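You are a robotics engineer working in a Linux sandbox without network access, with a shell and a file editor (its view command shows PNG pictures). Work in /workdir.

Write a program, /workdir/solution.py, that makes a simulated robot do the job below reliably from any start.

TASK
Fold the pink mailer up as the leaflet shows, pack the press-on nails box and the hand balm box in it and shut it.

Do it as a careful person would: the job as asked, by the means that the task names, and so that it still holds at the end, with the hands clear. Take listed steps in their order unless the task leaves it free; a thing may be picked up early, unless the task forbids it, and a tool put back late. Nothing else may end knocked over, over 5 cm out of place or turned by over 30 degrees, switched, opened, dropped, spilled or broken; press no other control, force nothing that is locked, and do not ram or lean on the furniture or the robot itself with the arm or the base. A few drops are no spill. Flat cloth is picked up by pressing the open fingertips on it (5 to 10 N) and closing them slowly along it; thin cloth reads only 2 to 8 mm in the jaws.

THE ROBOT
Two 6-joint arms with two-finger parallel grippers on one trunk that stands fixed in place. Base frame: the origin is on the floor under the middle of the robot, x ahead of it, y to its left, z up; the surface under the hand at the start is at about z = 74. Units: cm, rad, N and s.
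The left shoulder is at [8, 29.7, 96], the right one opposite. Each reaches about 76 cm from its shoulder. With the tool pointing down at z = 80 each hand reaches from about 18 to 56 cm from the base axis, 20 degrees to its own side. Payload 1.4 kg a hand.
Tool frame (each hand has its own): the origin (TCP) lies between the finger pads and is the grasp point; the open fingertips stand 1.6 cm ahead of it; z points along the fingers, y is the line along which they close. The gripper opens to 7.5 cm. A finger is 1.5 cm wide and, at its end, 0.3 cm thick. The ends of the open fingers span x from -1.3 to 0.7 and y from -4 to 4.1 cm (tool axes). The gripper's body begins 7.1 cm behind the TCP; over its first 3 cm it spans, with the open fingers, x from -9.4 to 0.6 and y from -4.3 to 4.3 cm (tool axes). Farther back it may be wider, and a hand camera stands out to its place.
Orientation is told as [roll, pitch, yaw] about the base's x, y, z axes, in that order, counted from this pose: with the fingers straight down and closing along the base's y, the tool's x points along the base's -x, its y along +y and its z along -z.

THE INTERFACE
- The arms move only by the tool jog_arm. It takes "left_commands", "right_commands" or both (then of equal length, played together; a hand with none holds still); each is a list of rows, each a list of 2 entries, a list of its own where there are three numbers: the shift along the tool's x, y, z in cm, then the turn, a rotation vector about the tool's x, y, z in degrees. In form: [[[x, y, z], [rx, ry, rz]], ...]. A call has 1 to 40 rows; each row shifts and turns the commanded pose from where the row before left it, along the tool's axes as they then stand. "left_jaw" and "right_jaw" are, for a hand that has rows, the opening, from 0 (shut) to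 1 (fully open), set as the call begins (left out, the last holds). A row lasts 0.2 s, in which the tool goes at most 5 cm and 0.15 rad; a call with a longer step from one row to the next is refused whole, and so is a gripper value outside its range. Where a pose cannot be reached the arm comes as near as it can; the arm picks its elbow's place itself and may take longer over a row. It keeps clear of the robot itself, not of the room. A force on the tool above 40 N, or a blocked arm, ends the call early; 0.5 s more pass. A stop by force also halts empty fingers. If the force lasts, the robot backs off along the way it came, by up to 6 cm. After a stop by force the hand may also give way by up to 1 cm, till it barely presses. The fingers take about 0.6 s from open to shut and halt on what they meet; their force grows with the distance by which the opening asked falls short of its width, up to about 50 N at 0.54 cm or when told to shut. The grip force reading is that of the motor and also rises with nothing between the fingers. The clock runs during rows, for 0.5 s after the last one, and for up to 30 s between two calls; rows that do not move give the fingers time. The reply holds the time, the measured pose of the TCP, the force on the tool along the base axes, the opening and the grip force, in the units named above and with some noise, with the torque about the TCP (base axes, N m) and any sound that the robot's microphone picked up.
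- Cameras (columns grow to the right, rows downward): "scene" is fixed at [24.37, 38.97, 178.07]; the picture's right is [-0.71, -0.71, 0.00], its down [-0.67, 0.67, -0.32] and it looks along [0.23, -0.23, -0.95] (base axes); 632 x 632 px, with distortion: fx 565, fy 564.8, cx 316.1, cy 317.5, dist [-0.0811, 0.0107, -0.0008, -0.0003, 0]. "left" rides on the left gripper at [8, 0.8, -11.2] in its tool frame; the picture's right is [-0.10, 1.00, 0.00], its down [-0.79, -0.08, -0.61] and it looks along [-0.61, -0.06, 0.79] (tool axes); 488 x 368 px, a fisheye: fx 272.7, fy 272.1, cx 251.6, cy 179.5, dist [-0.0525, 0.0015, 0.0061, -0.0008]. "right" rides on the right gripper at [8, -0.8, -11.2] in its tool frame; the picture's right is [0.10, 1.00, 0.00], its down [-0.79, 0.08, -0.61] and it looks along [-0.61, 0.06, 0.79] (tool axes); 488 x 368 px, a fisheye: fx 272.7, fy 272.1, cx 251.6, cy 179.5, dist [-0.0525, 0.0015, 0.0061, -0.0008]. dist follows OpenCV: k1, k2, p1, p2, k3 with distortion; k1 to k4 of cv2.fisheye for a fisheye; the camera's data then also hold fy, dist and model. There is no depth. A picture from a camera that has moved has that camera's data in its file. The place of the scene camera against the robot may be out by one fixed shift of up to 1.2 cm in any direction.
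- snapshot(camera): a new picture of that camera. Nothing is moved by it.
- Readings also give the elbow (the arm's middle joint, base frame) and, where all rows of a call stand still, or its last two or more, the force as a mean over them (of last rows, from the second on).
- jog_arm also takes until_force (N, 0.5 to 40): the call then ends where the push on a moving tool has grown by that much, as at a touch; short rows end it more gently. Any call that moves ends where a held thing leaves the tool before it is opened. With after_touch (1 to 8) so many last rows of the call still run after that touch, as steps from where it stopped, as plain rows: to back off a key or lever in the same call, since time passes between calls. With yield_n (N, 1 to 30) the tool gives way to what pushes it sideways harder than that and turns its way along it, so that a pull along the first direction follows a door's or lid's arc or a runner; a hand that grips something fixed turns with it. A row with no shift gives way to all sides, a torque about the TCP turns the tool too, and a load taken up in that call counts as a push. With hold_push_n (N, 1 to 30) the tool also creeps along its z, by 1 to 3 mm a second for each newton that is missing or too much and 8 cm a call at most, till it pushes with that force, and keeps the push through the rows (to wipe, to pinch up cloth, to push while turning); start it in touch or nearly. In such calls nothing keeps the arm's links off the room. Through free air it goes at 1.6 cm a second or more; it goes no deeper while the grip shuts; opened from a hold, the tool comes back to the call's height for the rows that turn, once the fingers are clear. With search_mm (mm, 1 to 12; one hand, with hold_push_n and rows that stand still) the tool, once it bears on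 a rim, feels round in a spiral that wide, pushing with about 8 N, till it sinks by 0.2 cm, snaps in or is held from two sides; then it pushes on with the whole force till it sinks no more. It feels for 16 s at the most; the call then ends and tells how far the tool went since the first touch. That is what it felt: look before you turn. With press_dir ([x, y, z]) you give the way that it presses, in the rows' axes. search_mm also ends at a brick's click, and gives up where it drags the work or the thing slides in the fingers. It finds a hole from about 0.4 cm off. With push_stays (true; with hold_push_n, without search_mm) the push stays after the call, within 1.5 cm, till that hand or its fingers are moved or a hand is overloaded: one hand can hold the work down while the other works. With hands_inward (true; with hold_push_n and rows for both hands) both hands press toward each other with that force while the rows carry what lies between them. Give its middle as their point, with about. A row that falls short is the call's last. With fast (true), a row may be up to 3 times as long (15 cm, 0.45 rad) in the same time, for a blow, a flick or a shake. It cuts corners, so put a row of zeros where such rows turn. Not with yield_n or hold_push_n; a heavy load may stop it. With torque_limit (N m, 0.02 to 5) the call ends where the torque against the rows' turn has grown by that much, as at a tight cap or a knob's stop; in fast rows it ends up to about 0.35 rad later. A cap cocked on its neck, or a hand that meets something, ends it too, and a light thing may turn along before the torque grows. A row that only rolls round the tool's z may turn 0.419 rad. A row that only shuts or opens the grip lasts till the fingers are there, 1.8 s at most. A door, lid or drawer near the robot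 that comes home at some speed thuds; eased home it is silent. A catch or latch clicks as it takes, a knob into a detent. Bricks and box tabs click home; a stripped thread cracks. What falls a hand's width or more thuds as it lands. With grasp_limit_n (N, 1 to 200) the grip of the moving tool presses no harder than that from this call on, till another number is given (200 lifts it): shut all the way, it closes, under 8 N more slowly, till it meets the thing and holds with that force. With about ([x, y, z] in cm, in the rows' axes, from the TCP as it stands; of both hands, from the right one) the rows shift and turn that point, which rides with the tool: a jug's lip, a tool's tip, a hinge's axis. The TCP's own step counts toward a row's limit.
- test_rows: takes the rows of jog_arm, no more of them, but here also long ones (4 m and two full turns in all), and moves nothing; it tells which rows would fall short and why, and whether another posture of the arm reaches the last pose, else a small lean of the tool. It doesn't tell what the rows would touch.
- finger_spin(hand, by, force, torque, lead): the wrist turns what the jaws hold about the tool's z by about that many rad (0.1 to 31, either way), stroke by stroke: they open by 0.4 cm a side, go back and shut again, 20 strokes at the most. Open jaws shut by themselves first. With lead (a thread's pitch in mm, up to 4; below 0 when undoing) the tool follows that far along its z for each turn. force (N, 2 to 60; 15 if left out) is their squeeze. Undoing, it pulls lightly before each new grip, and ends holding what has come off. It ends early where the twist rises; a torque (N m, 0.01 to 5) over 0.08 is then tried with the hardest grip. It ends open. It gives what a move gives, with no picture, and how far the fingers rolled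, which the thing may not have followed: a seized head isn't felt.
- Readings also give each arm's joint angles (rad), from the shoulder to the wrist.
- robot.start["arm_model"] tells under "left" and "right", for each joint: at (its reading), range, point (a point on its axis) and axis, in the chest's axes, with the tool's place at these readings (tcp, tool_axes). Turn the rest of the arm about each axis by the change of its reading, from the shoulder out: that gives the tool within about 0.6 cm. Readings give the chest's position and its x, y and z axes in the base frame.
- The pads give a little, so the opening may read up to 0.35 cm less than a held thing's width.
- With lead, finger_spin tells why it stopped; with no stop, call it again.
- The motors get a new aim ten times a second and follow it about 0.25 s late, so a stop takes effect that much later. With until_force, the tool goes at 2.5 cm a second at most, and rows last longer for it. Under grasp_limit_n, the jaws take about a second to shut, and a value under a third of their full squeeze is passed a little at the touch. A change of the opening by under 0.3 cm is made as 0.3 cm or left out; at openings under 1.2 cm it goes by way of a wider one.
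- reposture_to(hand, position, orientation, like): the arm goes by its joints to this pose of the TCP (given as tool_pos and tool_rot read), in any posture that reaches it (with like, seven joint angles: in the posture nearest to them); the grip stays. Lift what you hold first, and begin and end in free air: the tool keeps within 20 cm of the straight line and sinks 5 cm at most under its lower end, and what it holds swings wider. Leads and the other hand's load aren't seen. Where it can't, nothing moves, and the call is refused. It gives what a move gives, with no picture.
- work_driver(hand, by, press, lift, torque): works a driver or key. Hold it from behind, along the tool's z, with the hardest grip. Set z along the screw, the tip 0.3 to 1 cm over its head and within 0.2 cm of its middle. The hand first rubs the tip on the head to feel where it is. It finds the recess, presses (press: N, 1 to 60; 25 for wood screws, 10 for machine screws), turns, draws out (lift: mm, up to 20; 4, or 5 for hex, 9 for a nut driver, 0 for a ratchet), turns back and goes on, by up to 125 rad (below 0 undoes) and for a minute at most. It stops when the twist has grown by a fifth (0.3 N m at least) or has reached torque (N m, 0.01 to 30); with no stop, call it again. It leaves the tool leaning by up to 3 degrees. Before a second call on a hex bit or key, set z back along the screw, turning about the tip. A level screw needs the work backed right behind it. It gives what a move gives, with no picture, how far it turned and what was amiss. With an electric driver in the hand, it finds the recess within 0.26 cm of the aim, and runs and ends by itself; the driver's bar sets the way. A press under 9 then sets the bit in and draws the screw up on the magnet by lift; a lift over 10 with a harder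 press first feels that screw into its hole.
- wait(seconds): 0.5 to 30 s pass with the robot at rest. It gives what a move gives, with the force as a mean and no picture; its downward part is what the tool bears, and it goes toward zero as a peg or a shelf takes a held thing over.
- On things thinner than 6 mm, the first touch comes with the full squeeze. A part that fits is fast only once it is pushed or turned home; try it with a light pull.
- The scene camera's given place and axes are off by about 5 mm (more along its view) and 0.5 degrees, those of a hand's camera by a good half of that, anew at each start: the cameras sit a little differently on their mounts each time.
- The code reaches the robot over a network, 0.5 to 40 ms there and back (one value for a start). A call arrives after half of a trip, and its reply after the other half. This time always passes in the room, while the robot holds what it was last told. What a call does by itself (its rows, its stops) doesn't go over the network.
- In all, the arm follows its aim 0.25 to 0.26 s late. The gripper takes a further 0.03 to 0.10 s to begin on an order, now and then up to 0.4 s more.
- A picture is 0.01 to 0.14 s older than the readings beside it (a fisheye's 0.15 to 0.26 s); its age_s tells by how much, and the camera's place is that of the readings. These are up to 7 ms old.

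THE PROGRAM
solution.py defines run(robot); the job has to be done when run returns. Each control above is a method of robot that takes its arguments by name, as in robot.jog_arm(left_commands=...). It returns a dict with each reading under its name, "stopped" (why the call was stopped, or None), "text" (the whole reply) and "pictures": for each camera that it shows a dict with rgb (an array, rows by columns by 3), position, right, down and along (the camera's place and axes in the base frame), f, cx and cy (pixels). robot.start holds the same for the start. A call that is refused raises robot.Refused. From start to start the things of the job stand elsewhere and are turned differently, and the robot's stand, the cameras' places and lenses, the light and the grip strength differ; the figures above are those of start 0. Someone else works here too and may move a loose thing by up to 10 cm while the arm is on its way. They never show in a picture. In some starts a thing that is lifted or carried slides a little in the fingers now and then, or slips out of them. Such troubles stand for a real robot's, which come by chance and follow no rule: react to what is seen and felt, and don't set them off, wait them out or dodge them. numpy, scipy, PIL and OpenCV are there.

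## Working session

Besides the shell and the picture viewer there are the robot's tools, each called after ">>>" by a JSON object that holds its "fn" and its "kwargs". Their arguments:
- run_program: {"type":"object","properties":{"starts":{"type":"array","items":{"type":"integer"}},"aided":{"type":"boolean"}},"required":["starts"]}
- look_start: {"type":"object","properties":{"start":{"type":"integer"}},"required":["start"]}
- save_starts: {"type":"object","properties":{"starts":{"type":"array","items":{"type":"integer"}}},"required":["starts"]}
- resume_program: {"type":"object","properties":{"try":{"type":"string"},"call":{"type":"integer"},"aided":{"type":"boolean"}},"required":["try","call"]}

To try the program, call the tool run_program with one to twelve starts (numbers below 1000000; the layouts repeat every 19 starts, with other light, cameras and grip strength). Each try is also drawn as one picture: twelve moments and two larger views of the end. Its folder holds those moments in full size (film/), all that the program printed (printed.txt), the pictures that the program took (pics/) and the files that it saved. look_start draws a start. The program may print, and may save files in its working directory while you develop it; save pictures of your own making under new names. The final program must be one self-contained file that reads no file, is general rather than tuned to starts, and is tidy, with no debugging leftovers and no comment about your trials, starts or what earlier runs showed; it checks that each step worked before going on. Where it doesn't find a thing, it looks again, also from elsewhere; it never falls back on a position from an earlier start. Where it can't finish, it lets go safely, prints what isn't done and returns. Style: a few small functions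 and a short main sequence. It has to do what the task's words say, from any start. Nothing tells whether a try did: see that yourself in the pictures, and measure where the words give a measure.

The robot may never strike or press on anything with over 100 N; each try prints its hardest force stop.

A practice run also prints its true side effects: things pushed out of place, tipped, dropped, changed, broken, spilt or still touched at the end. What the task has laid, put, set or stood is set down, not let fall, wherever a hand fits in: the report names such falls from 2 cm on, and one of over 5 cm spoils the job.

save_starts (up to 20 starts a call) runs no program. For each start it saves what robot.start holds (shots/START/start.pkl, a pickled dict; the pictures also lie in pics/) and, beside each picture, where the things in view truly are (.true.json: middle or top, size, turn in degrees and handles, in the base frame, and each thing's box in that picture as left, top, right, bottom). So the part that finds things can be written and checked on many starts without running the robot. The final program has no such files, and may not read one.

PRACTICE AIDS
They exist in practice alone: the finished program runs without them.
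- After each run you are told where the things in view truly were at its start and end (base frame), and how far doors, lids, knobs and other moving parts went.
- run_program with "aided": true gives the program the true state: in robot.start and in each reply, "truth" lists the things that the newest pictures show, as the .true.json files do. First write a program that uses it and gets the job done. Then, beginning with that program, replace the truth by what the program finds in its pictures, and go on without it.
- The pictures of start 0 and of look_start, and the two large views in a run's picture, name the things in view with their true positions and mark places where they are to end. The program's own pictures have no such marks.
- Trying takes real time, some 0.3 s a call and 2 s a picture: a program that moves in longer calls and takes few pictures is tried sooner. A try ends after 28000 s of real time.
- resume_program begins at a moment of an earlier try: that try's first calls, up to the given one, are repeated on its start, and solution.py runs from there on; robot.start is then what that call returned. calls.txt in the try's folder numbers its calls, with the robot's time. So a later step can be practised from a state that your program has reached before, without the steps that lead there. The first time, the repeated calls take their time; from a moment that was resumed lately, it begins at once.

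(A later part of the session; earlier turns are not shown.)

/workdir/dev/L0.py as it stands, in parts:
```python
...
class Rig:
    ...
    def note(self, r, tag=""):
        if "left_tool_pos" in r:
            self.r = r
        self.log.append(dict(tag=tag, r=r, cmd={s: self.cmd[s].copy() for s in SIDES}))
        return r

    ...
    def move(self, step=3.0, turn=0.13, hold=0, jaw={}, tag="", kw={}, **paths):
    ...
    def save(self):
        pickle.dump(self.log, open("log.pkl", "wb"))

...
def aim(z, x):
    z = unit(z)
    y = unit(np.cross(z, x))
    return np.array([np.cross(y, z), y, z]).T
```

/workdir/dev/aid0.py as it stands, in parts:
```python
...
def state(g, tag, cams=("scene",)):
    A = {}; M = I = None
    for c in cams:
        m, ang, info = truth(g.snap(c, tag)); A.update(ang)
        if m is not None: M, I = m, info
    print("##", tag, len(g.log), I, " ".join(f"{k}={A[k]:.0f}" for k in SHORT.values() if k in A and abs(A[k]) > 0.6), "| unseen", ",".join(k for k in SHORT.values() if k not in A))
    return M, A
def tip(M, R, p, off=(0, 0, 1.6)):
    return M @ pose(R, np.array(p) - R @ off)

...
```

```bash
cd /workdir && ls . dev runs && cat dev/lib0.py dev/kin0.py dev/aid0.py
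```

```text
.:
dev
pics
runs
shots
solution.py
start0
v

dev:
L0.py
aid0.py
e1.py
e2.py
e3.py
kin0.py
lib0.py
sheet.py
t.py

runs:
002_start0
003_start8
004_start8
005_start7
005_start8
006_start8
007_start8
008_start8
009_start8
010_start8
011_start8
012_start8
013_start8
014_start8
import pickle
import time
import cv2
import numpy as np
from scipy.spatial.transform import Rotation as Rot

DOWN = np.diag([-1.0, 1.0, -1.0])
SIDES = ("left", "right")


def pose(R=np.eye(3), p=(0, 0, 0)):
    T = np.eye(4)
    T[:3, :3], T[:3, 3] = R, p
    return T


def rot(axis, deg):
    a = np.asarray(axis, float)
    return cv2.Rodrigues(a / np.linalg.norm(a) * np.radians(deg))[0]


def rotvec(R):
    return Rot.from_matrix(R).as_rotvec()


inv = np.linalg.inv


def between(A, B, t):
    w = rotvec(A[:3, :3].T @ B[:3, :3])
    return pose(A[:3, :3] @ cv2.Rodrigues(w * t)[0], A[:3, 3] * (1 - t) + B[:3, 3] * t)


def read_pose(r, s):
    return pose(Rot.from_euler("xyz", r[s + "_tool_rot"]).as_matrix() @ DOWN, r[s + "_tool_pos"])


class Rig:
    def __init__(self, robot):
        self.robot = robot
        self.r = robot.start
        self.cmd = {s: read_pose(self.r, s) for s in SIDES}
        self.log = []

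    def note(self, r, tag=""):
        if "left_tool_pos" in r:
            self.r = r
        self.log.append(dict(tag=tag, r=r, cmd={s: self.cmd[s].copy() for s in SIDES}))
        return r

    def meas(self, s):
        return read_pose(self.r, s)

    def snap(self, cam, tag=""):
        return self.note(self.robot.snapshot(camera=cam), tag)

    def move(self, step=3.0, turn=0.13, hold=0, jaw={}, tag="", kw={}, **paths):
        rows = {}
        for s, path in paths.items():
            A, rows[s] = self.cmd[s], []
            for B in (path if isinstance(path, list) else [path]):
                D = inv(A) @ B
                n = int(max(np.linalg.norm(D[:3, 3]) / step, np.linalg.norm(rotvec(D[:3, :3])) / turn)) + 1
                rows[s] += [between(A, B, (k + 1) / n) for k in range(n)]
                A = B
        n = max(map(len, rows.values())) + hold
        for s in rows:
            rows[s] += [rows[s][-1]] * (n - len(rows[s]))
        for i in range(0, n, 40):
            args = dict(kw)
            for s in rows:
                out = []
                for B in rows[s][i:i + 40]:
                    D = inv(self.cmd[s]) @ B
                    out.append([D[:3, 3].tolist(), np.degrees(rotvec(D[:3, :3])).tolist()])
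                    self.cmd[s] = B
                args[s + "_commands"] = out
                if s in jaw:
                    args[s + "_jaw"] = jaw[s]
            r = self.note(self.robot.jog_arm(**args), tag)
            for k in r:
                if "out of reach" in k:
                    raise RuntimeError(k + str(r[k]))
            if r["stopped"]:
                print("STOPPED", tag, r["stopped"])
                break
        return r

    def show(self, s, tag=""):
        M, C = self.meas(s), self.cmd[s]
        print(tag, s, "t", self.r["time_s"], "cmd", C[:3, 3].round(2), "err", (M[:3, 3] - C[:3, 3]).round(2),
              "rot", np.degrees(rotvec(M[:3, :3] @ C[:3, :3].T)).round(1), "F", self.r[s + "_ft_force"], "w", self.r[s + "_gripper_width"])

    def save(self):
        pickle.dump(self.log, open("log.pkl", "wb"))

LOW = np.array([-2.5, -1.536, 0.035, -1.536, 0.035, -2.059])
HIGH = np.array([2.5, 2.059, 3.054, 1.536, 3.107, 2.059])
SIGN = {"left": 1, "right": -1}
UPPER, FORE, BEND = 26.4, np.hypot(24.5, 6.0), np.arctan2(6.0, 24.5)
FLANGE = np.array([[0, 0, 1.0], [0, 1, 0], [-1, 0, 0]])


def rx(a):
    c, s = np.cos(a), np.sin(a)
    return np.array([[1, 0, 0], [0, c, -s], [0, s, c]])


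def ry(a):
    c, s = np.cos(a), np.sin(a)
    return np.array([[c, 0, s], [0, 1, 0], [-s, 0, c]])


def rz(a):
    c, s = np.cos(a), np.sin(a)
    return np.array([[c, -s, 0], [s, c, 0], [0, 0, 1]])


def fk(side, q):
    g = SIGN[side]
    R1 = rz(-g * q[0])
    R3 = R1 @ ry(q[1] + q[2] - np.pi / 2)
    R4 = R3 @ ry(q[3])
    p = [6, 30 * g, 96] + R1 @ [2 + UPPER * np.sin(q[1]), 0, UPPER * np.cos(q[1])] + R3 @ [24.5, 0, 6] + R4 @ [7.4, 0, 0]
    R = R4 @ rz(g * (q[4] - np.pi / 2)) @ rx(-g * q[5]) @ FLANGE
    return pose(R, p + R @ [4.4, 0, 16.63])


def ik(side, T):
    g = SIGN[side]
    w = T[:3, 3] - T[:3, :3] @ [4.4, 0, 16.63] - [6, 30 * g, 96]
    yaw = np.arctan2(w[1], w[0])
    R = rz(-yaw) @ T[:3, :3] @ FLANGE.T
    pitch, swing, roll = np.arctan2(-R[2, 0], R[0, 0]), np.arcsin(R[1, 0]), np.arctan2(-R[1, 2], R[1, 1])
    if pitch < -np.pi / 2:
        pitch += 2 * np.pi
    r, z = np.hypot(w[0], w[1]) - 2 - 7.4 * np.cos(pitch), w[2] + 7.4 * np.sin(pitch)
    elbow = np.arccos(np.clip((r * r + z * z - UPPER ** 2 - FORE ** 2) / (2 * UPPER * FORE), -1, 1))
    lift = np.arctan2(r, z) - np.arctan2(FORE * np.sin(elbow), UPPER + FORE * np.cos(elbow))
    return np.array([-g * yaw, lift, elbow + BEND, pitch + np.pi / 2 - lift - elbow - BEND, g * swing + np.pi / 2, -g * roll])


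def margin(side, T):
    q = ik(side, T)
    return min((q - LOW).min(), (HIGH - q).min(), q[2] - BEND - 0.2)


def joints(r, s):
    return np.delete(r[s + "_joint angles"], 2)


def project(pic, P, C=None):
    if C is None:
        C = pose(np.array([pic["right"], pic["down"], pic["along"]]).T, pic["position"])
    X = (P - C[:3, 3]) @ C[:3, :3]
    k = pic["dist"]
    if pic["model"] == "fisheye":
        r = np.hypot(X[..., 0], X[..., 1])
        t = np.arctan2(r, X[..., 2])
        t2 = t * t
        s = t * (1 + t2 * (k[0] + t2 * (k[1] + t2 * (k[2] + t2 * k[3])))) / np.maximum(r, 1e-9)
        x, y = X[..., 0] * s, X[..., 1] * s
    else:
        a, b = X[..., 0] / X[..., 2], X[..., 1] / X[..., 2]
        r2 = a * a + b * b
        s = 1 + r2 * (k[0] + r2 * (k[1] + r2 * k[4]))
        x = a * s + 2 * k[2] * a * b + k[3] * (r2 + 2 * a * a)
        y = b * s + k[2] * (r2 + 2 * b * b) + 2 * k[3] * a * b
    return np.stack([x * pic["f"] + pic["cx"], y * pic["fy"] + pic["cy"]], -1)


def unit(v):
    return np.asarray(v, float) / np.linalg.norm(v)


def aim(z, x):
    z = unit(z)
    y = unit(np.cross(z, x))
    return np.array([np.cross(y, z), y, z]).T

import builtins
OUT = open("out.txt", "w")
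def print(*a):
    builtins.print(*a, file=OUT, flush=True)
np.set_printoptions(precision=2, suppress=True, linewidth=200)
SHORT = {"front wall": "F", "back wall": "B", "right outer wall": "Ro", "left outer wall": "Lo", "right wall top": "Rt", "left wall top": "Lt",
         "right inner wall": "Ri", "left inner wall": "Li", "right front ear": "RF", "left front ear": "LF", "right back ear": "RB", "left back ear": "LB",
         "lid": "lid", "left lid wing": "Lw", "right lid wing": "Rw", "tuck flap": "T"}
def truth(r):
    ang, M = {}, None
    for t in r["truth"]:
        if t["name"] == "pink mailer":
            yaw = t["yaw"]
            M = pose(rz(np.radians(yaw)), t["centre"][:2] + [74]); info = (t["centre"], yaw, t["tilt"])
        elif "now" in t:
            ang[SHORT[t["name"][12:]]] = t["now"]
    return M, ang, (info if M is not None else None)
def state(g, tag, cams=("scene",)):
    A = {}; M = I = None
    for c in cams:
        m, ang, info = truth(g.snap(c, tag)); A.update(ang)
        if m is not None: M, I = m, info
    print("##", tag, len(g.log), I, " ".join(f"{k}={A[k]:.0f}" for k in SHORT.values() if k in A and abs(A[k]) > 0.6), "| unseen", ",".join(k for k in SHORT.values() if k not in A))
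    return M, A
def tip(M, R, p, off=(0, 0, 1.6)):
    return M @ pose(R, np.array(p) - R @ off)

class Replay:
    """Feeds the logged replies of an earlier try to the program, then hands over to the robot."""
    def __init__(self, robot, run, n):
        self.robot, self.n, self.i = robot, n, 0
        self.old = pickle.load(open(f"/workdir/runs/{run}/log.pkl", "rb"))
        self.Refused = robot.Refused
        s = int(run.split("start")[1].split("_")[0])
        self.start = pickle.load(open(f"/workdir/shots/{s}/start.pkl", "rb"))
        import json
        self.start["truth"] = json.load(open(f"/workdir/shots/{s}/pics/000_scene.true.json"))["things"]
    def __getattr__(self, name):
        def call(**kw):
            self.i += 1
            return self.old[self.i - 1]["r"] if self.i <= self.n else getattr(self.robot, name)(**kw)
        return call
```

```bash
cd /workdir && cat dev/e3.py && cat dev/sheet.py && cat shots/8/pics/*scene.true.json | head -150
```

```text
def run(robot):
    robot = Replay(robot, "013_start8", 71); g = Rig(robot)
    try:
        M, _, _ = truth(robot.start)
        photos(g, robot)
        Rl = aim([0, 0.1, -1], [0, -1, 0])
        g.move(left=[tip(M, Rl, [0, 4, 20]), tip(M, Rl, [0, 4, 4])]); g.move(left=[tip(M, Rl, [0, 4, -0.6])], step=1)
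        M2 = pose(rz(-np.pi / 2), (43, 3, 74))
        g.move(left=tip(M2, Rl, [0, 4, -0.6]), step=1)
        g.move(left=tip(M2, Rl, [0, -2, 6]))
        Rh = aim([0.8, 0.0, -1], [0, -1, 0])
        g.move(left=tip(M2, Rh, [-5, 0, 6]), jaw=dict(left=0))
        M, _ = state(g, "dragged")
        g.move(left=tip(M, Rh, [-6, 2, -1.5]), step=1); g.show("left")
        def test(name, R, hinge, L, d, key, angs, r):
            d = np.array(d + [0.0]); h = np.array(hinge + [0.0]); e = h - L * d; up = np.array([0, 0, 1.0])
            off = np.array([0, -3.75 * np.sign(R[:, 1] @ d), 1.6])
            P = lambda p: tip(M, R, p, off)
            arc = lambda a, r: P(h + r * (-d * np.cos(np.radians(a)) + up * np.sin(np.radians(a))) + 1.0 * d + up * 0.7)
            g.move(right=[P(e - 1.3 * d + 6 * up), P(e - 1.3 * d + up)], jaw=dict(right=1))
            g.move(right=[P(e - 1.3 * d - 0.8 * up), P(e + 2.4 * d - 0.8 * up), arc(15, L - 1.4), arc(30, L - 1.4)], step=0.5); g.show("right")
            if state(g, name, ("right",))[1].get(key, 9) > 2:
                lo = 30
                for a in angs:
                    g.move(right=[arc(b, r) for b in range(lo, a + 1, 10)], step=2); g.show("right")
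                    state(g, f"{name} {a}", ("right",))
                    lo = max(0, a - 90)
                    g.move(right=[arc(b, r) for b in range(a, lo - 1, -30)], step=3)
                    state(g, f"{name} {a} rel", ("right",))
                g.note(robot.wait(seconds=8))
                state(g, "wait", ("right",))
            g.move(right=[P(e - 2 * d + 6 * up)], step=1.5)
        test("RB", aim([-0.47, 0, -1], [0, -1, 0]), [9, 8], 5, [-1, 0], "RB", [60, 90, 120, 150], 3.4)
        test("R", aim([-0.47, 0, -1], [0, -1, 0]), [9.3, 0], 12.2, [-1, 0], "Ro", [60, 90], 9.5)
        print("-----")
        R = aim([-1.4, 0.2, -1], [0, -1, 0])
        P = lambda *p: tip(M, R, p, (0, -3.9, 1.6))
        g.move(right=[P(15.5, 8, 6), P(15.5, 8, 1)])
        g.move(right=[P(15.5, 8, -0.5), P(12, 8, -0.2), P(10.5, 8.5, 0.3), P(10.5, 8.5, 2)], step=0.5); g.show("right")
        if state(g, "ear", ("right",))[1].get("RB", 9) > 8:
            R = aim([-1.2, 0.2, -1], [0, -1, 0])
            g.move(right=[P(8, 8.5, 2), P(7, 8.5, 3)], step=0.7); g.show("right")
            state(g, "ear2", ("right",))
            g.move(right=[P(19, 8.5, 3)])
            state(g, "ear2 rel", ("right",))
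            P = lambda *p: tip(M, R, p)
            g.move(right=g.cmd["right"], jaw=dict(right=0), hold=3)
            g.move(right=[P(16, 8.5, 1), P(12, 8.5, 1)])
            for u in [8, 6]:
                g.move(right=[P(u, 8.5, 2.5)], step=1); g.show("right")
                state(g, "ear3", ("right",))
                g.move(right=[P(15, 8.5, 2)])
                state(g, "ear3 rel", ("right",))
        print("=====")
        R = aim([-0.6, 0.2, -1], [0, -1, 0])
        P = lambda *p: tip(M, R, p)
        for u, w, t in [(8, 4, 0), (6, 3, 0), (5.3, 1.6, 0), (5, -0.3, 0), (5, -0.3, 10)]:
            g.move(right=[P(15, 8.5, 1.5), P(12, 8.5, 2.5), P(9, 8.5, 4), P(u, 8.5, w)], step=0.7); g.show("right")
            if t: g.note(robot.wait(seconds=t))
            state(g, "ear", ("right",))
            g.move(right=[P(9, 8.5, 4), P(14, 8.5, 3)])
            state(g, "ear rel", ("right",))
        g.note(robot.wait(seconds=15))
        state(g, "wait", ("right",))
        # under the back wall from the side
        R = aim([-1.6, 0.0, -1], [0, -1, 0])
        P = lambda *p: tip(M, R, p, (0, -3.9, 1.6))
        g.move(right=P(16, 8.5, 6), jaw=dict(right=1), hold=2)
        g.move(right=[P(10.5, 8.5, 6), P(10.5, 8.5, 0.6)])
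        g.move(right=[P(13, 8.5, 0.6)])
        state(g, "reverse", ("right",))
        g.move(right=[P(13, 8.5, 7)])
        state(g, "reverse rel", ("right",))
    finally:
        g.save()


def photos(g, robot):
    Rl = aim([0.0, -0.6, -0.8], [0, 0, -1])
    g.move(left=pose(DOWN, (35, 25, 92)), right=pose(DOWN, (35, -20, 92)))
    g.move(left=pose(Rl, (38, 9, 84)))
    for yaw, jaw in [(0, 1), (90, 1), (90, 0), (0, 0)]:
        g.move(right=pose(rz(np.radians(yaw)) @ DOWN, (36, -12, 82)), jaw=dict(right=jaw), hold=3)
        g.snap("left", f"yaw {yaw}")
    g.move(left=pose(DOWN, (35, 15, 92)), right=pose(DOWN, (35, -25, 92)))
import sys,glob,pickle,cv2,numpy as np
# usage: sheet.py run(-1=last) cam|all [idx list or a:b] [cols] [width]
run=sys.argv[1]
d=sorted(glob.glob('/workdir/runs/*'))[int(run)] if run.startswith('-') else glob.glob(f'/workdir/runs/{run}*')[0]
L=pickle.load(open(d+'/log.pkl','rb'))
cam=sys.argv[2]
sel=sys.argv[3] if len(sys.argv)>3 else ':'
cols=int(sys.argv[4]) if len(sys.argv)>4 else 3
W=int(sys.argv[5]) if len(sys.argv)>5 else 488
ims=[]
for i,e in enumerate(L):
    for c,p in (e['r'].get('pictures') or {}).items():
        if cam!='all' and c not in cam: continue
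        if ':' in sel:
            a,b=sel.split(':')
            if not int(a or 0)<=i+1<=int(b or 1e9): continue
        elif str(i+1) not in sel.split(','): continue
        im=p['rgb'][:,:,::-1]
        if c=='scene':
            sys.path.insert(0,'/workdir/dev'); from L0 import project
            ctr=[t['centre'] for t in e['r'].get('truth') or [] if t['name']=='pink mailer'] or [[37,6,78]]
            x,y=project(p,np.array(ctr[0])+[3,0,4]).astype(int)
            im=cv2.getRectSubPix(np.ascontiguousarray(im),(320,241),(float(x),float(y)))
        im=cv2.resize(im,(W,W*368//488),interpolation=cv2.INTER_CUBIC)
        cv2.putText(im,f"{i+1} {c[0]} {e['tag']}",(4,16),0,0.5,(255,60,0),2)
        ims.append(im)
while len(ims)%cols: ims.append(ims[0]*0)
cv2.imwrite('/workdir/v/a.png',np.vstack([np.hstack(ims[i:i+cols]) for i in range(0,len(ims),cols)]))
{"time_s": 0.0, "things": [{"name": "pink mailer", "centre": [26.1, 8.5, 74.1], "size": [18.6, 11.3, 0.3], "yaw": -93.0, "tilt": 0, "foot_top_z": [74.0, 74.3], "box": [230, 262, 303, 357]}, {"name": "press-on nails box", "centre": [46.8, -28.3, 75.6], "size": [9.5, 5.2, 1.7], "yaw": -105.0, "tilt": 0, "foot_top_z": [74.8, 76.5], "box": [408, 437, 443, 494]}, {"name": "pink mailer inside", "top": [26.5, 8.5, 74.3], "size": [14.2, 8.6], "yaw": -93.0}, {"name": "hand balm box", "centre": [55.8, -30.7, 75.6], "size": [10.0, 4.0, 1.7], "yaw": -105.0, "tilt": 0, "foot_top_z": [74.8, 76.5], "box": [463, 436, 494, 496]}, {"name": "guest towel", "centre": [23.6, -49.0, 76.1], "corners": [[18.8, -42.6, 76.4], [16.4, -56.2, 75.6], [31.5, -59.0, 74.6], [34.0, -44.4, 74.8]], "top_z": 80.5, "own_corners": [[19.2, -44.2, 74.3], [25.2, -50.5, 74.6], [31.5, -59.0, 74.6], [28.8, -38.4, 74.5]], "lies_open": 0.35, "box": [295, 552, 384, 620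]}, {"name": "pink mailer back wall", "centre": [34.7, 8.0, 74.1], "moves": "turns", "axis": [-0.05, -1.0, 0.0], "pivot": [31.8, 8.2, 74.1], "now": -0.0, "shut_open": [90.0, 0.0], "box": [286, 259, 332, 346]}, {"name": "pink mailer front wall", "centre": [17.6, 8.9, 74.1], "moves": "turns", "axis": [0.05, 1.0, 0.0], "pivot": [20.5, 8.8, 74.1], "now": 0.0, "shut_open": [90.0, 0.0], "box": [206, 273, 243, 360]}, {"name": "pink mailer left outer wall", "centre": [26.8, 20.7, 74.1], "moves": "turns", "axis": [1.0, -0.05, 0.0], "pivot": [26.6, 17.8, 74.1], "now": -0.0, "shut_open": [90.0, 0.0], "box": [226, 243, 286, 272]}, {"name": "pink mailer right outer wall", "centre": [25.5, -3.7, 74.1], "moves": "turns", "axis": [-1.0, 0.05, 0.0], "pivot": [25.6, -0.8, 74.1], "now": -0.0, "shut_open": [90.0, 0.0], "box": [243, 347, 309, 388]}, {"name": "pink mailer left back ear", "centre": [35.1, 19.5, 74.1], "handles": [[34.8, 21.5, 74.1]], "moves": "turns", "axis": [1.0, -0.05, 0.0], "pivot": [35.2, 17.0, 74.1], "now": 0.0, "shut_open": [90.0, 0.0], "box": [285, 245, 313, 263]}, {"name": "pink mailer left front ear", "centre": [18.3, 20.4, 74.1], "handles": [[18.8, 22.3, 74.1]], "moves": "turns", "axis": [1.0, -0.05, 0.0], "pivot": [18.0, 17.9, 74.1], "now": -0.0, "shut_open": [90.0, 0.0], "box": [203, 252, 229, 278]}, {"name": "pink mailer right back ear", "centre": [33.9, -3.4, 74.1], "handles": [[33.4, -5.4, 74.1]], "moves": "turns", "axis": [-1.0, 0.05, 0.0], "pivot": [34.3, -0.9, 74.1], "now": 0.0, "shut_open": [90.0, 0.0], "box": [304, 340, 333, 371]}, {"name": "pink mailer right front ear", "centre": [17.1, -2.5, 74.1], "handles": [[17.4, -4.5, 74.1]], "moves": "turns", "axis": [-1.0, 0.05, 0.0], "pivot": [17.0, 0.0, 74.1], "now": -0.0, "shut_open": [90.0, 0.0], "box": [222,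 356, 246, 386]}, {"name": "pink mailer left wall top", "centre": [26.9, 24.0, 74.1], "moves": "turns", "axis": [1.0, -0.05, 0.0], "pivot": [26.9, 23.6, 74.1], "now": 0.0, "shut_open": [90.0, 0.0], "box": [227, 238, 264, 246]}, {"name": "pink mailer right wall top", "centre": [25.3, -7.0, 74.1], "moves": "turns", "axis": [-1.0, 0.05, 0.0], "pivot": [25.3, -6.6, 74.1], "now": 0.0, "shut_open": [90.0, 0.0], "box": [250, 376, 308, 390]}, {"name": "pink mailer lid", "centre": [43.1, 7.6, 74.1], "moves": "turns", "axis": [-0.05, -1.0, 0.0], "pivot": [37.6, 7.9, 74.1], "now": -0.0, "shut_open": [90.0, 0.0], "box": [314, 253, 386, 337]}]}
```

View /workdir/start0/pics/000_scene.png

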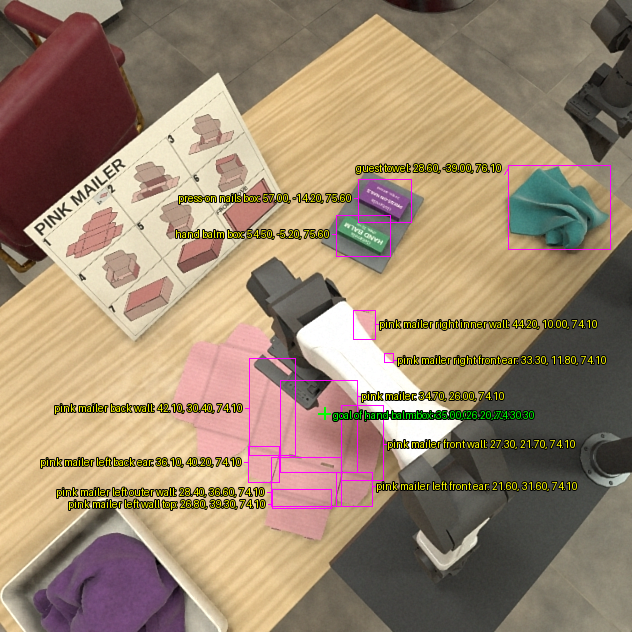

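```bash
cd /workdir && ls -la v | head -50 && python3 dev/sheet.py 014 all 72:101 4 400 && cat runs/014_start8/out.txt | tail -30
```

```text
total 15972
drwxr-xr-x 2 agent agent    4096 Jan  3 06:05 .
drwxr-xr-x 8 agent agent    4096 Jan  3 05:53 ..
-rw-r--r-- 1 agent agent 2061349 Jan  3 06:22 a.png
-rw-r--r-- 1 agent agent 2751796 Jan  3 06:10 b.png
-rw-r--r-- 1 agent agent 3621561 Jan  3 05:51 m0.png
-rw-r--r-- 1 agent agent 3609181 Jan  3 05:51 m1.png
-rw-r--r-- 1 agent agent 3625614 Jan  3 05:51 m2.png
-rw-r--r-- 1 agent agent  663521 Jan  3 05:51 m3.png
 right t 97.7 cmd [45.8  -4.91 80.1 ] err [ 0.13 -0.61 -1.3 ] rot [-0.8 -0.  -0.7] F [1.5, -1.4, -2.2] w 7.5
## ear 57 ([35.9, 3.2, 74.1], -82.0, 0) Rt=10 Ri=3 RB=23 | unseen F,RF,Lw,T
 right t 99.8 cmd [45.19 -1.15 81.01] err [ 0.2  -1.75 -2.24] rot [-3.1  0.8 -1.5] F [2.7, -3.5, -2.8] w 7.5
## ear2 59 ([36.0, 3.2, 74.1], -82.0, 0) Rt=10 RB=44 | unseen F,Ri,RF,T
## ear2 rel 61 ([35.9, 3.2, 74.1], -82.0, 0) Rt=10 Ri=3 RB=19 | unseen F,RF,lid,T
 right t 105.9 cmd [45.74 -4.61 77.52] err [ 0.2  -1.31 -1.27] rot [-1.7  0.6 -1.1] F [4.2, -1.9, -2.7] w 0.0
## ear3 65 ([35.9, 3.2, 74.1], -82.0, 0) Rt=10 Ri=3 RB=58 | unseen F,RF,Lw,T
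## ear3 rel 67 ([35.9, 3.2, 74.1], -82.0, 0) Rt=10 Ri=3 RB=26 | unseen F,RF,lid,T
 right t 109.5 cmd [45.42 -2.63 77.52] err [ 1.01 -2.49 -1.61] rot [-3.9 -0.4 -2.5] F [3.4, -7.4, -2.8] w 0.0
## ear3 69 ([36.1, 3.2, 74.2], -80.0, 0) Rt=10 Ri=3 RB=62 | unseen F,RF,Lw,T
## ear3 rel 71 ([36.1, 3.2, 74.1], -81.0, 0) Rt=10 Ri=3 RB=29 | unseen F,RF,lid,T
=====
 right t 114.4 cmd [45.61 -4.22 79.35] err [-0.25 -1.2  -1.07] rot [-1.8  1.1 -0.5] F [-2.9, -3.7, -0.3] w 0.0
## ear 73 ([36.1, 3.2, 74.1], -81.0, 0) Rt=10 Ri=3 RB=77 | unseen F,RF,lid,T
## ear rel 75 ([36.1, 3.2, 74.1], -81.0, 0) Rt=10 Ri=3 RB=37 | unseen F,RF,lid,T
 right t 119.7 cmd [45.29 -2.24 78.35] err [ 0.05 -1.    0.01] rot [-1.3  0.1 -0.5] F [-4.8, -2.8, 0.7] w 0.0
## ear 77 ([36.1, 3.2, 74.1], -81.0, 0) Rt=10 Ri=3 RB=125 | unseen F,RF,Lw,T
## ear rel 79 ([36.1, 3.1, 74.2], -81.0, 0) Rt=10 Ri=3 RB=62 | unseen F,RF,lid,T
 right t 125.5 cmd [45.18 -1.55 76.95] err [ 0.04 -0.79  0.25] rot [-0.9  0.3 -0.5] F [-1.5, -3.4, 2.5] w 0.0
## ear 81 ([36.1, 3.1, 74.1], -81.0, 0) Rt=10 RB=157 | unseen F,Ri,RF,T
## ear rel 83 ([36.1, 3.1, 74.1], -81.0, 0) Rt=10 Ri=3 RB=80 | unseen F,RF,lid,T
 right t 131.8 cmd [45.14 -1.25 75.05] err [ 0.17 -1.2   1.34] rot [-0.5  0.8 -0.9] F [-6.4, -7.6, 7.2] w 0.0
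## ear 85 ([36.1, 3.1, 74.1], -81.0, 0) Rt=10 Ri=3 RB=172 | unseen F,RF,Lw,T
## ear rel 87 ([36.1, 3.1, 74.1], -81.0, 0) Rt=10 Ri=3 RB=90 | unseen F,RF,lid,T
 right t 138.0 cmd [45.14 -1.25 75.05] err [ 0.18 -1.13  1.4 ] rot [-0.4  0.6 -0.9] F [-5.3, -6.3, 6.0] w 0.0
## ear 90 ([36.1, 3.1, 74.1], -81.0, 0) Rt=10 RB=172 | unseen F,Ri,RF,T
## ear rel 92 ([36.1, 3.1, 74.1], -81.0, 0) Rt=10 Ri=3 RB=104 | unseen F,RF,lid,T
## wait 94 ([36.1, 3.1, 74.1], -81.0, 0) Rt=10 Ri=3 RB=104 | unseen F,RF,lid,T
## reverse 98 ([36.1, 3.1, 74.1], -81.0, 0) Rt=10 Ri=3 RB=103 | unseen F,RF,lid,T
## reverse rel 100 ([36.1, 3.1, 74.1], -81.0, 0) Rt=10 Ri=3 RB=103 | unseen F,RF,lid,T
```

View /workdir/v/a.png

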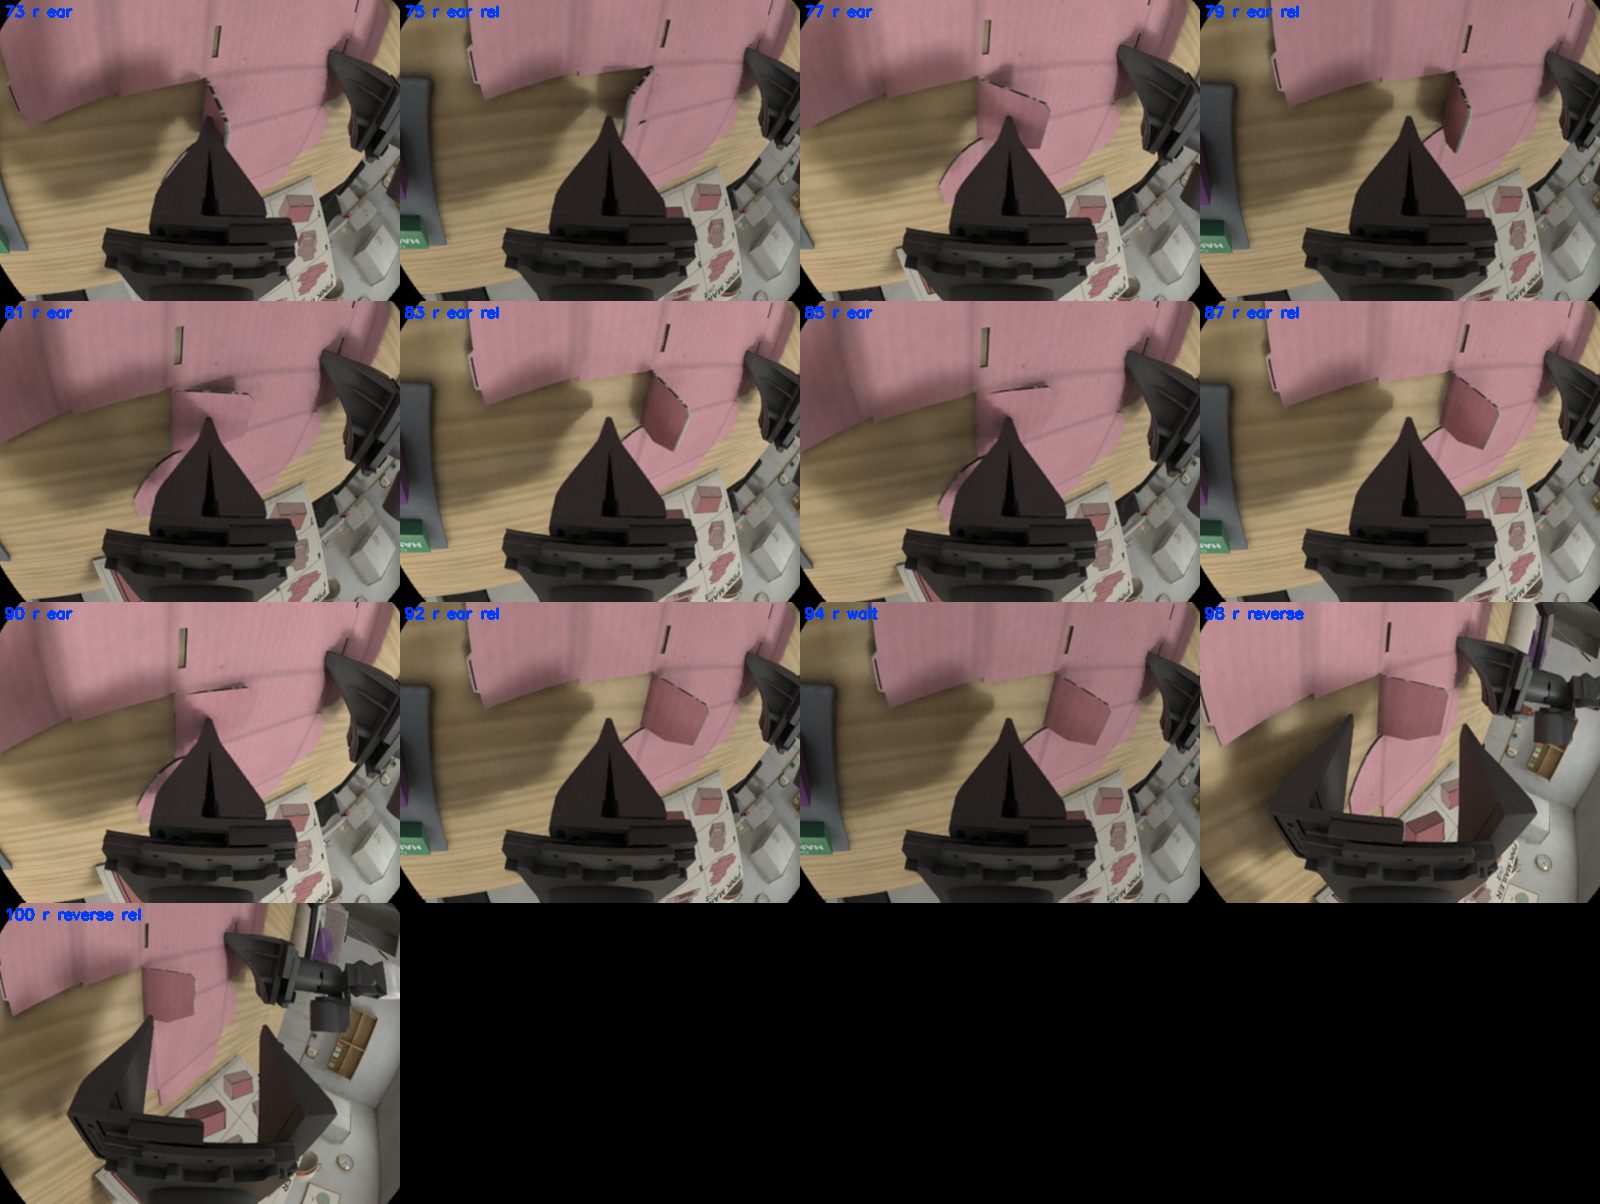

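```bash
cd /workdir/dev && cat >> aid0.py <<'EOF'

def resumed(robot, run, n):
    """A Rig in the state after call n of an earlier try."""
    old = pickle.load(open(f"/workdir/runs/{run}/log.pkl", "rb"))[:n]
    class R: start = [e["r"] for e in old if "left_tool_pos" in e["r"]][-1]
    g = Rig(R); g.robot = robot
    g.cmd = old[-1]["cmd"]
    g.log = [dict(e, r={k: v for k, v in e["r"].items() if k != "pictures"}) for e in old]
    return g
EOF
cat > e4.py <<'EOF'

def run(robot):
    g = resumed(robot, "014_start8", 100)
    try:
        M, _ = state(g, "begin", ("right",))
        Rin = aim([-0.6, 0.2, -1], [0, -1, 0]); Rout = aim([-0.25, 0.3, -1], [0, -1, 0])
        P = lambda *p: tip(M, Rout, p)
        g.move(right=[P(12, 8.5, 9)], jaw=dict(right=0))
        g.move(right=[P(4, 8.5, 9), P(4, 8.5, 3.5)])
        for u, w in [(9.5, 3.5), (11.5, 2.8), (12.5, 1.8), (12.5, -0.3)]:
            g.move(right=[P(9, 8.5, 3.5), P(u, 8.5, w)], step=1.5)
            state(g, "rev", ("right",))
            g.move(right=[P(9, 8.5, 4), P(4.5, 8.5, 3.5)])
            state(g, "rev rel", ("right",))
        g.move(right=[P(4, 8.5, 9)])
        P = lambda *p: tip(M, Rin, p)
        g.move(right=[P(16.5, 8.5, 9), P(16.5, 8.5, 0.3)], hold=2)
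        for t in [0, 0, 5, 15, 30]:
            g.move(right=[P(12.5, 8.5, 0.9), P(11, 8.5, 3), P(9, 8.5, 4), P(6, 8.5, 3.2)], step=1.5)
            if t: g.note(robot.wait(seconds=t))
            state(g, f"ear {t}", ("right",))
            g.move(right=[P(9, 8.5, 4), P(15, 8.5, 1.5)])
            state(g, "ear rel", ("right",))
    finally:
        g.save()
EOF
cat L0.py aid0.py e4.py > ../solution.py
```

```text
(no output)
```

>>> {"fn": "resume_program", "kwargs": {"try": "014_start8", "call": 100, "aided": true}}

```text
start 8: the program ran to its end; ended at 260 s after 44 calls; force stops 0; side effects: order box is still touched; picture: runs/015_start8/film.png
truly, at the start (base frame, cm): pink mailer middle [26.1, 8.5, 74.1], turned -93.0 degrees; press-on nails box middle [46.8, -28.3, 75.6], turned -105.0 degrees; pink mailer inside top [26.5, 8.5, 74.3], turned -93.0 degrees; hand balm box middle [55.8, -30.7, 75.6], turned -105.0 degrees; guest towel middle [23.6, -49.0, 76.1], its own corners [[19.2, -44.2, 74.3], [25.2, -50.5, 74.6], [31.5, -59.0, 74.6], [28.8, -38.4, 74.5]], 35% lying open; pink mailer back wall middle [34.7, 8.0, 74.1], turned to -0.0 degrees (shut 90.0, open 0.0); pink mailer front wall middle [17.6, 8.9, 74.1], turned to 0.0 degrees (shut 90.0, open 0.0); pink mailer left outer wall middle [26.8, 20.7, 74.1], turned to -0.0 degrees (shut 90.0, open 0.0); pink mailer right outer wall middle [25.5, -3.7, 74.1], turned to -0.0 degrees (shut 90.0, open 0.0); pink mailer left back ear middle [35.1, 19.5, 74.1], turned to 0.0 degrees (shut 90.0, open 0.0); pink mailer left front ear middle [18.3, 20.4, 74.1], turned to -0.0 degrees (shut 90.0, open 0.0); pink mailer right back ear middle [33.9, -3.4, 74.1], turned to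 0.0 degrees (shut 90.0, open 0.0); pink mailer right front ear middle [17.1, -2.5, 74.1], turned to -0.0 degrees (shut 90.0, open 0.0); pink mailer left wall top middle [26.9, 24.0, 74.1], turned to 0.0 degrees (shut 90.0, open 0.0); pink mailer right wall top middle [25.3, -7.0, 74.1], turned to 0.0 degrees (shut 90.0, open 0.0); pink mailer lid middle [43.1, 7.6, 74.1], turned to -0.0 degrees (shut 90.0, open 0.0)
truly, at the end (base frame, cm): pink mailer middle [36.1, 3.0, 74.1], turned -80.0 degrees; press-on nails box middle [46.8, -28.3, 75.6], turned -105.0 degrees; pink mailer inside top [36.5, 3.1, 74.3], turned -80.0 degrees; hand balm box middle [55.8, -30.7, 75.6], turned -105.0 degrees; pink mailer right back ear middle [46.1, -5.7, 76.3], turned to 58.5 degrees (shut 90.0, open 0.0); pink mailer left back ear middle [42.5, 15.8, 74.2], turned to 0.0 degrees (shut 90.0, open 0.0); pink mailer left outer wall middle [34.1, 15.1, 74.2], turned to 0.0 degrees (shut 90.0, open 0.0); pink mailer back wall middle [44.5, 4.5, 74.1], turned to -0.0 degrees (shut 90.0, open 0.0); pink mailer right wall top middle [38.7, -12.2, 74.2], turned to 9.8 degrees (shut 90.0, open 0.0); pink mailer right inner wall middle [39.2, -15.3, 74.9], turned to 3.1 degrees (shut 90.0, open 0.0); pink mailer right outer wall middle [38.1, -9.0, 74.1], turned to -0.0 degrees (shut 90.0, open 0.0); pink mailer left wall top middle [33.5, 18.3, 74.2], turned to -0.0 degrees (shut 90.0, open 0.0); pink mailer right lid wing middle [54.6, -4.3, 74.2], turned to 0.0 degrees (shut 90.0, open 0.0); pink mailer left inner wall middle [33.0, 21.4, 74.2], turned to -0.0 degrees (shut 90.0, open 0.0); pink mailer left front ear middle [25.9, 13.0, 74.2], turned to 0.0 degrees (shut 90.0, open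 0.0); pink mailer left lid wing middle [51.2, 16.0, 74.2], turned to 0.0 degrees (shut 90.0, open 0.0)
truly, parts that move: pink mailer back wall turns from 90 (shut) to 0 (open) degrees: -0 at the start, -0 to -0 on the way, -0 at the end; pink mailer front wall turns from 90 (shut) to 0 (open) degrees: 0 at the start, 0 to 0 on the way, 0 at the end; pink mailer left outer wall turns from 90 (shut) to 0 (open) degrees: -0 at the start, -0 to -0 on the way, 0 at the end; pink mailer right outer wall turns from 90 (shut) to 0 (open) degrees: -0 at the start, -0 to -0 on the way, -0 at the end; pink mailer left back ear turns from 90 (shut) to 0 (open) degrees: 0 at the start, 0 to 0 on the way, 0 at the end; pink mailer left front ear turns from 90 (shut) to 0 (open) degrees: -0 at the start, -0 to -0 on the way, 0 at the end; pink mailer right back ear turns from 90 (shut) to 0 (open) degrees: 0 at the start, 0 to 172 on the way, 58.5 at the end; pink mailer right front ear turns from 90 (shut) to 0 (open) degrees: -0 at the start, -0 to -0 on the way, -0 at the end
```

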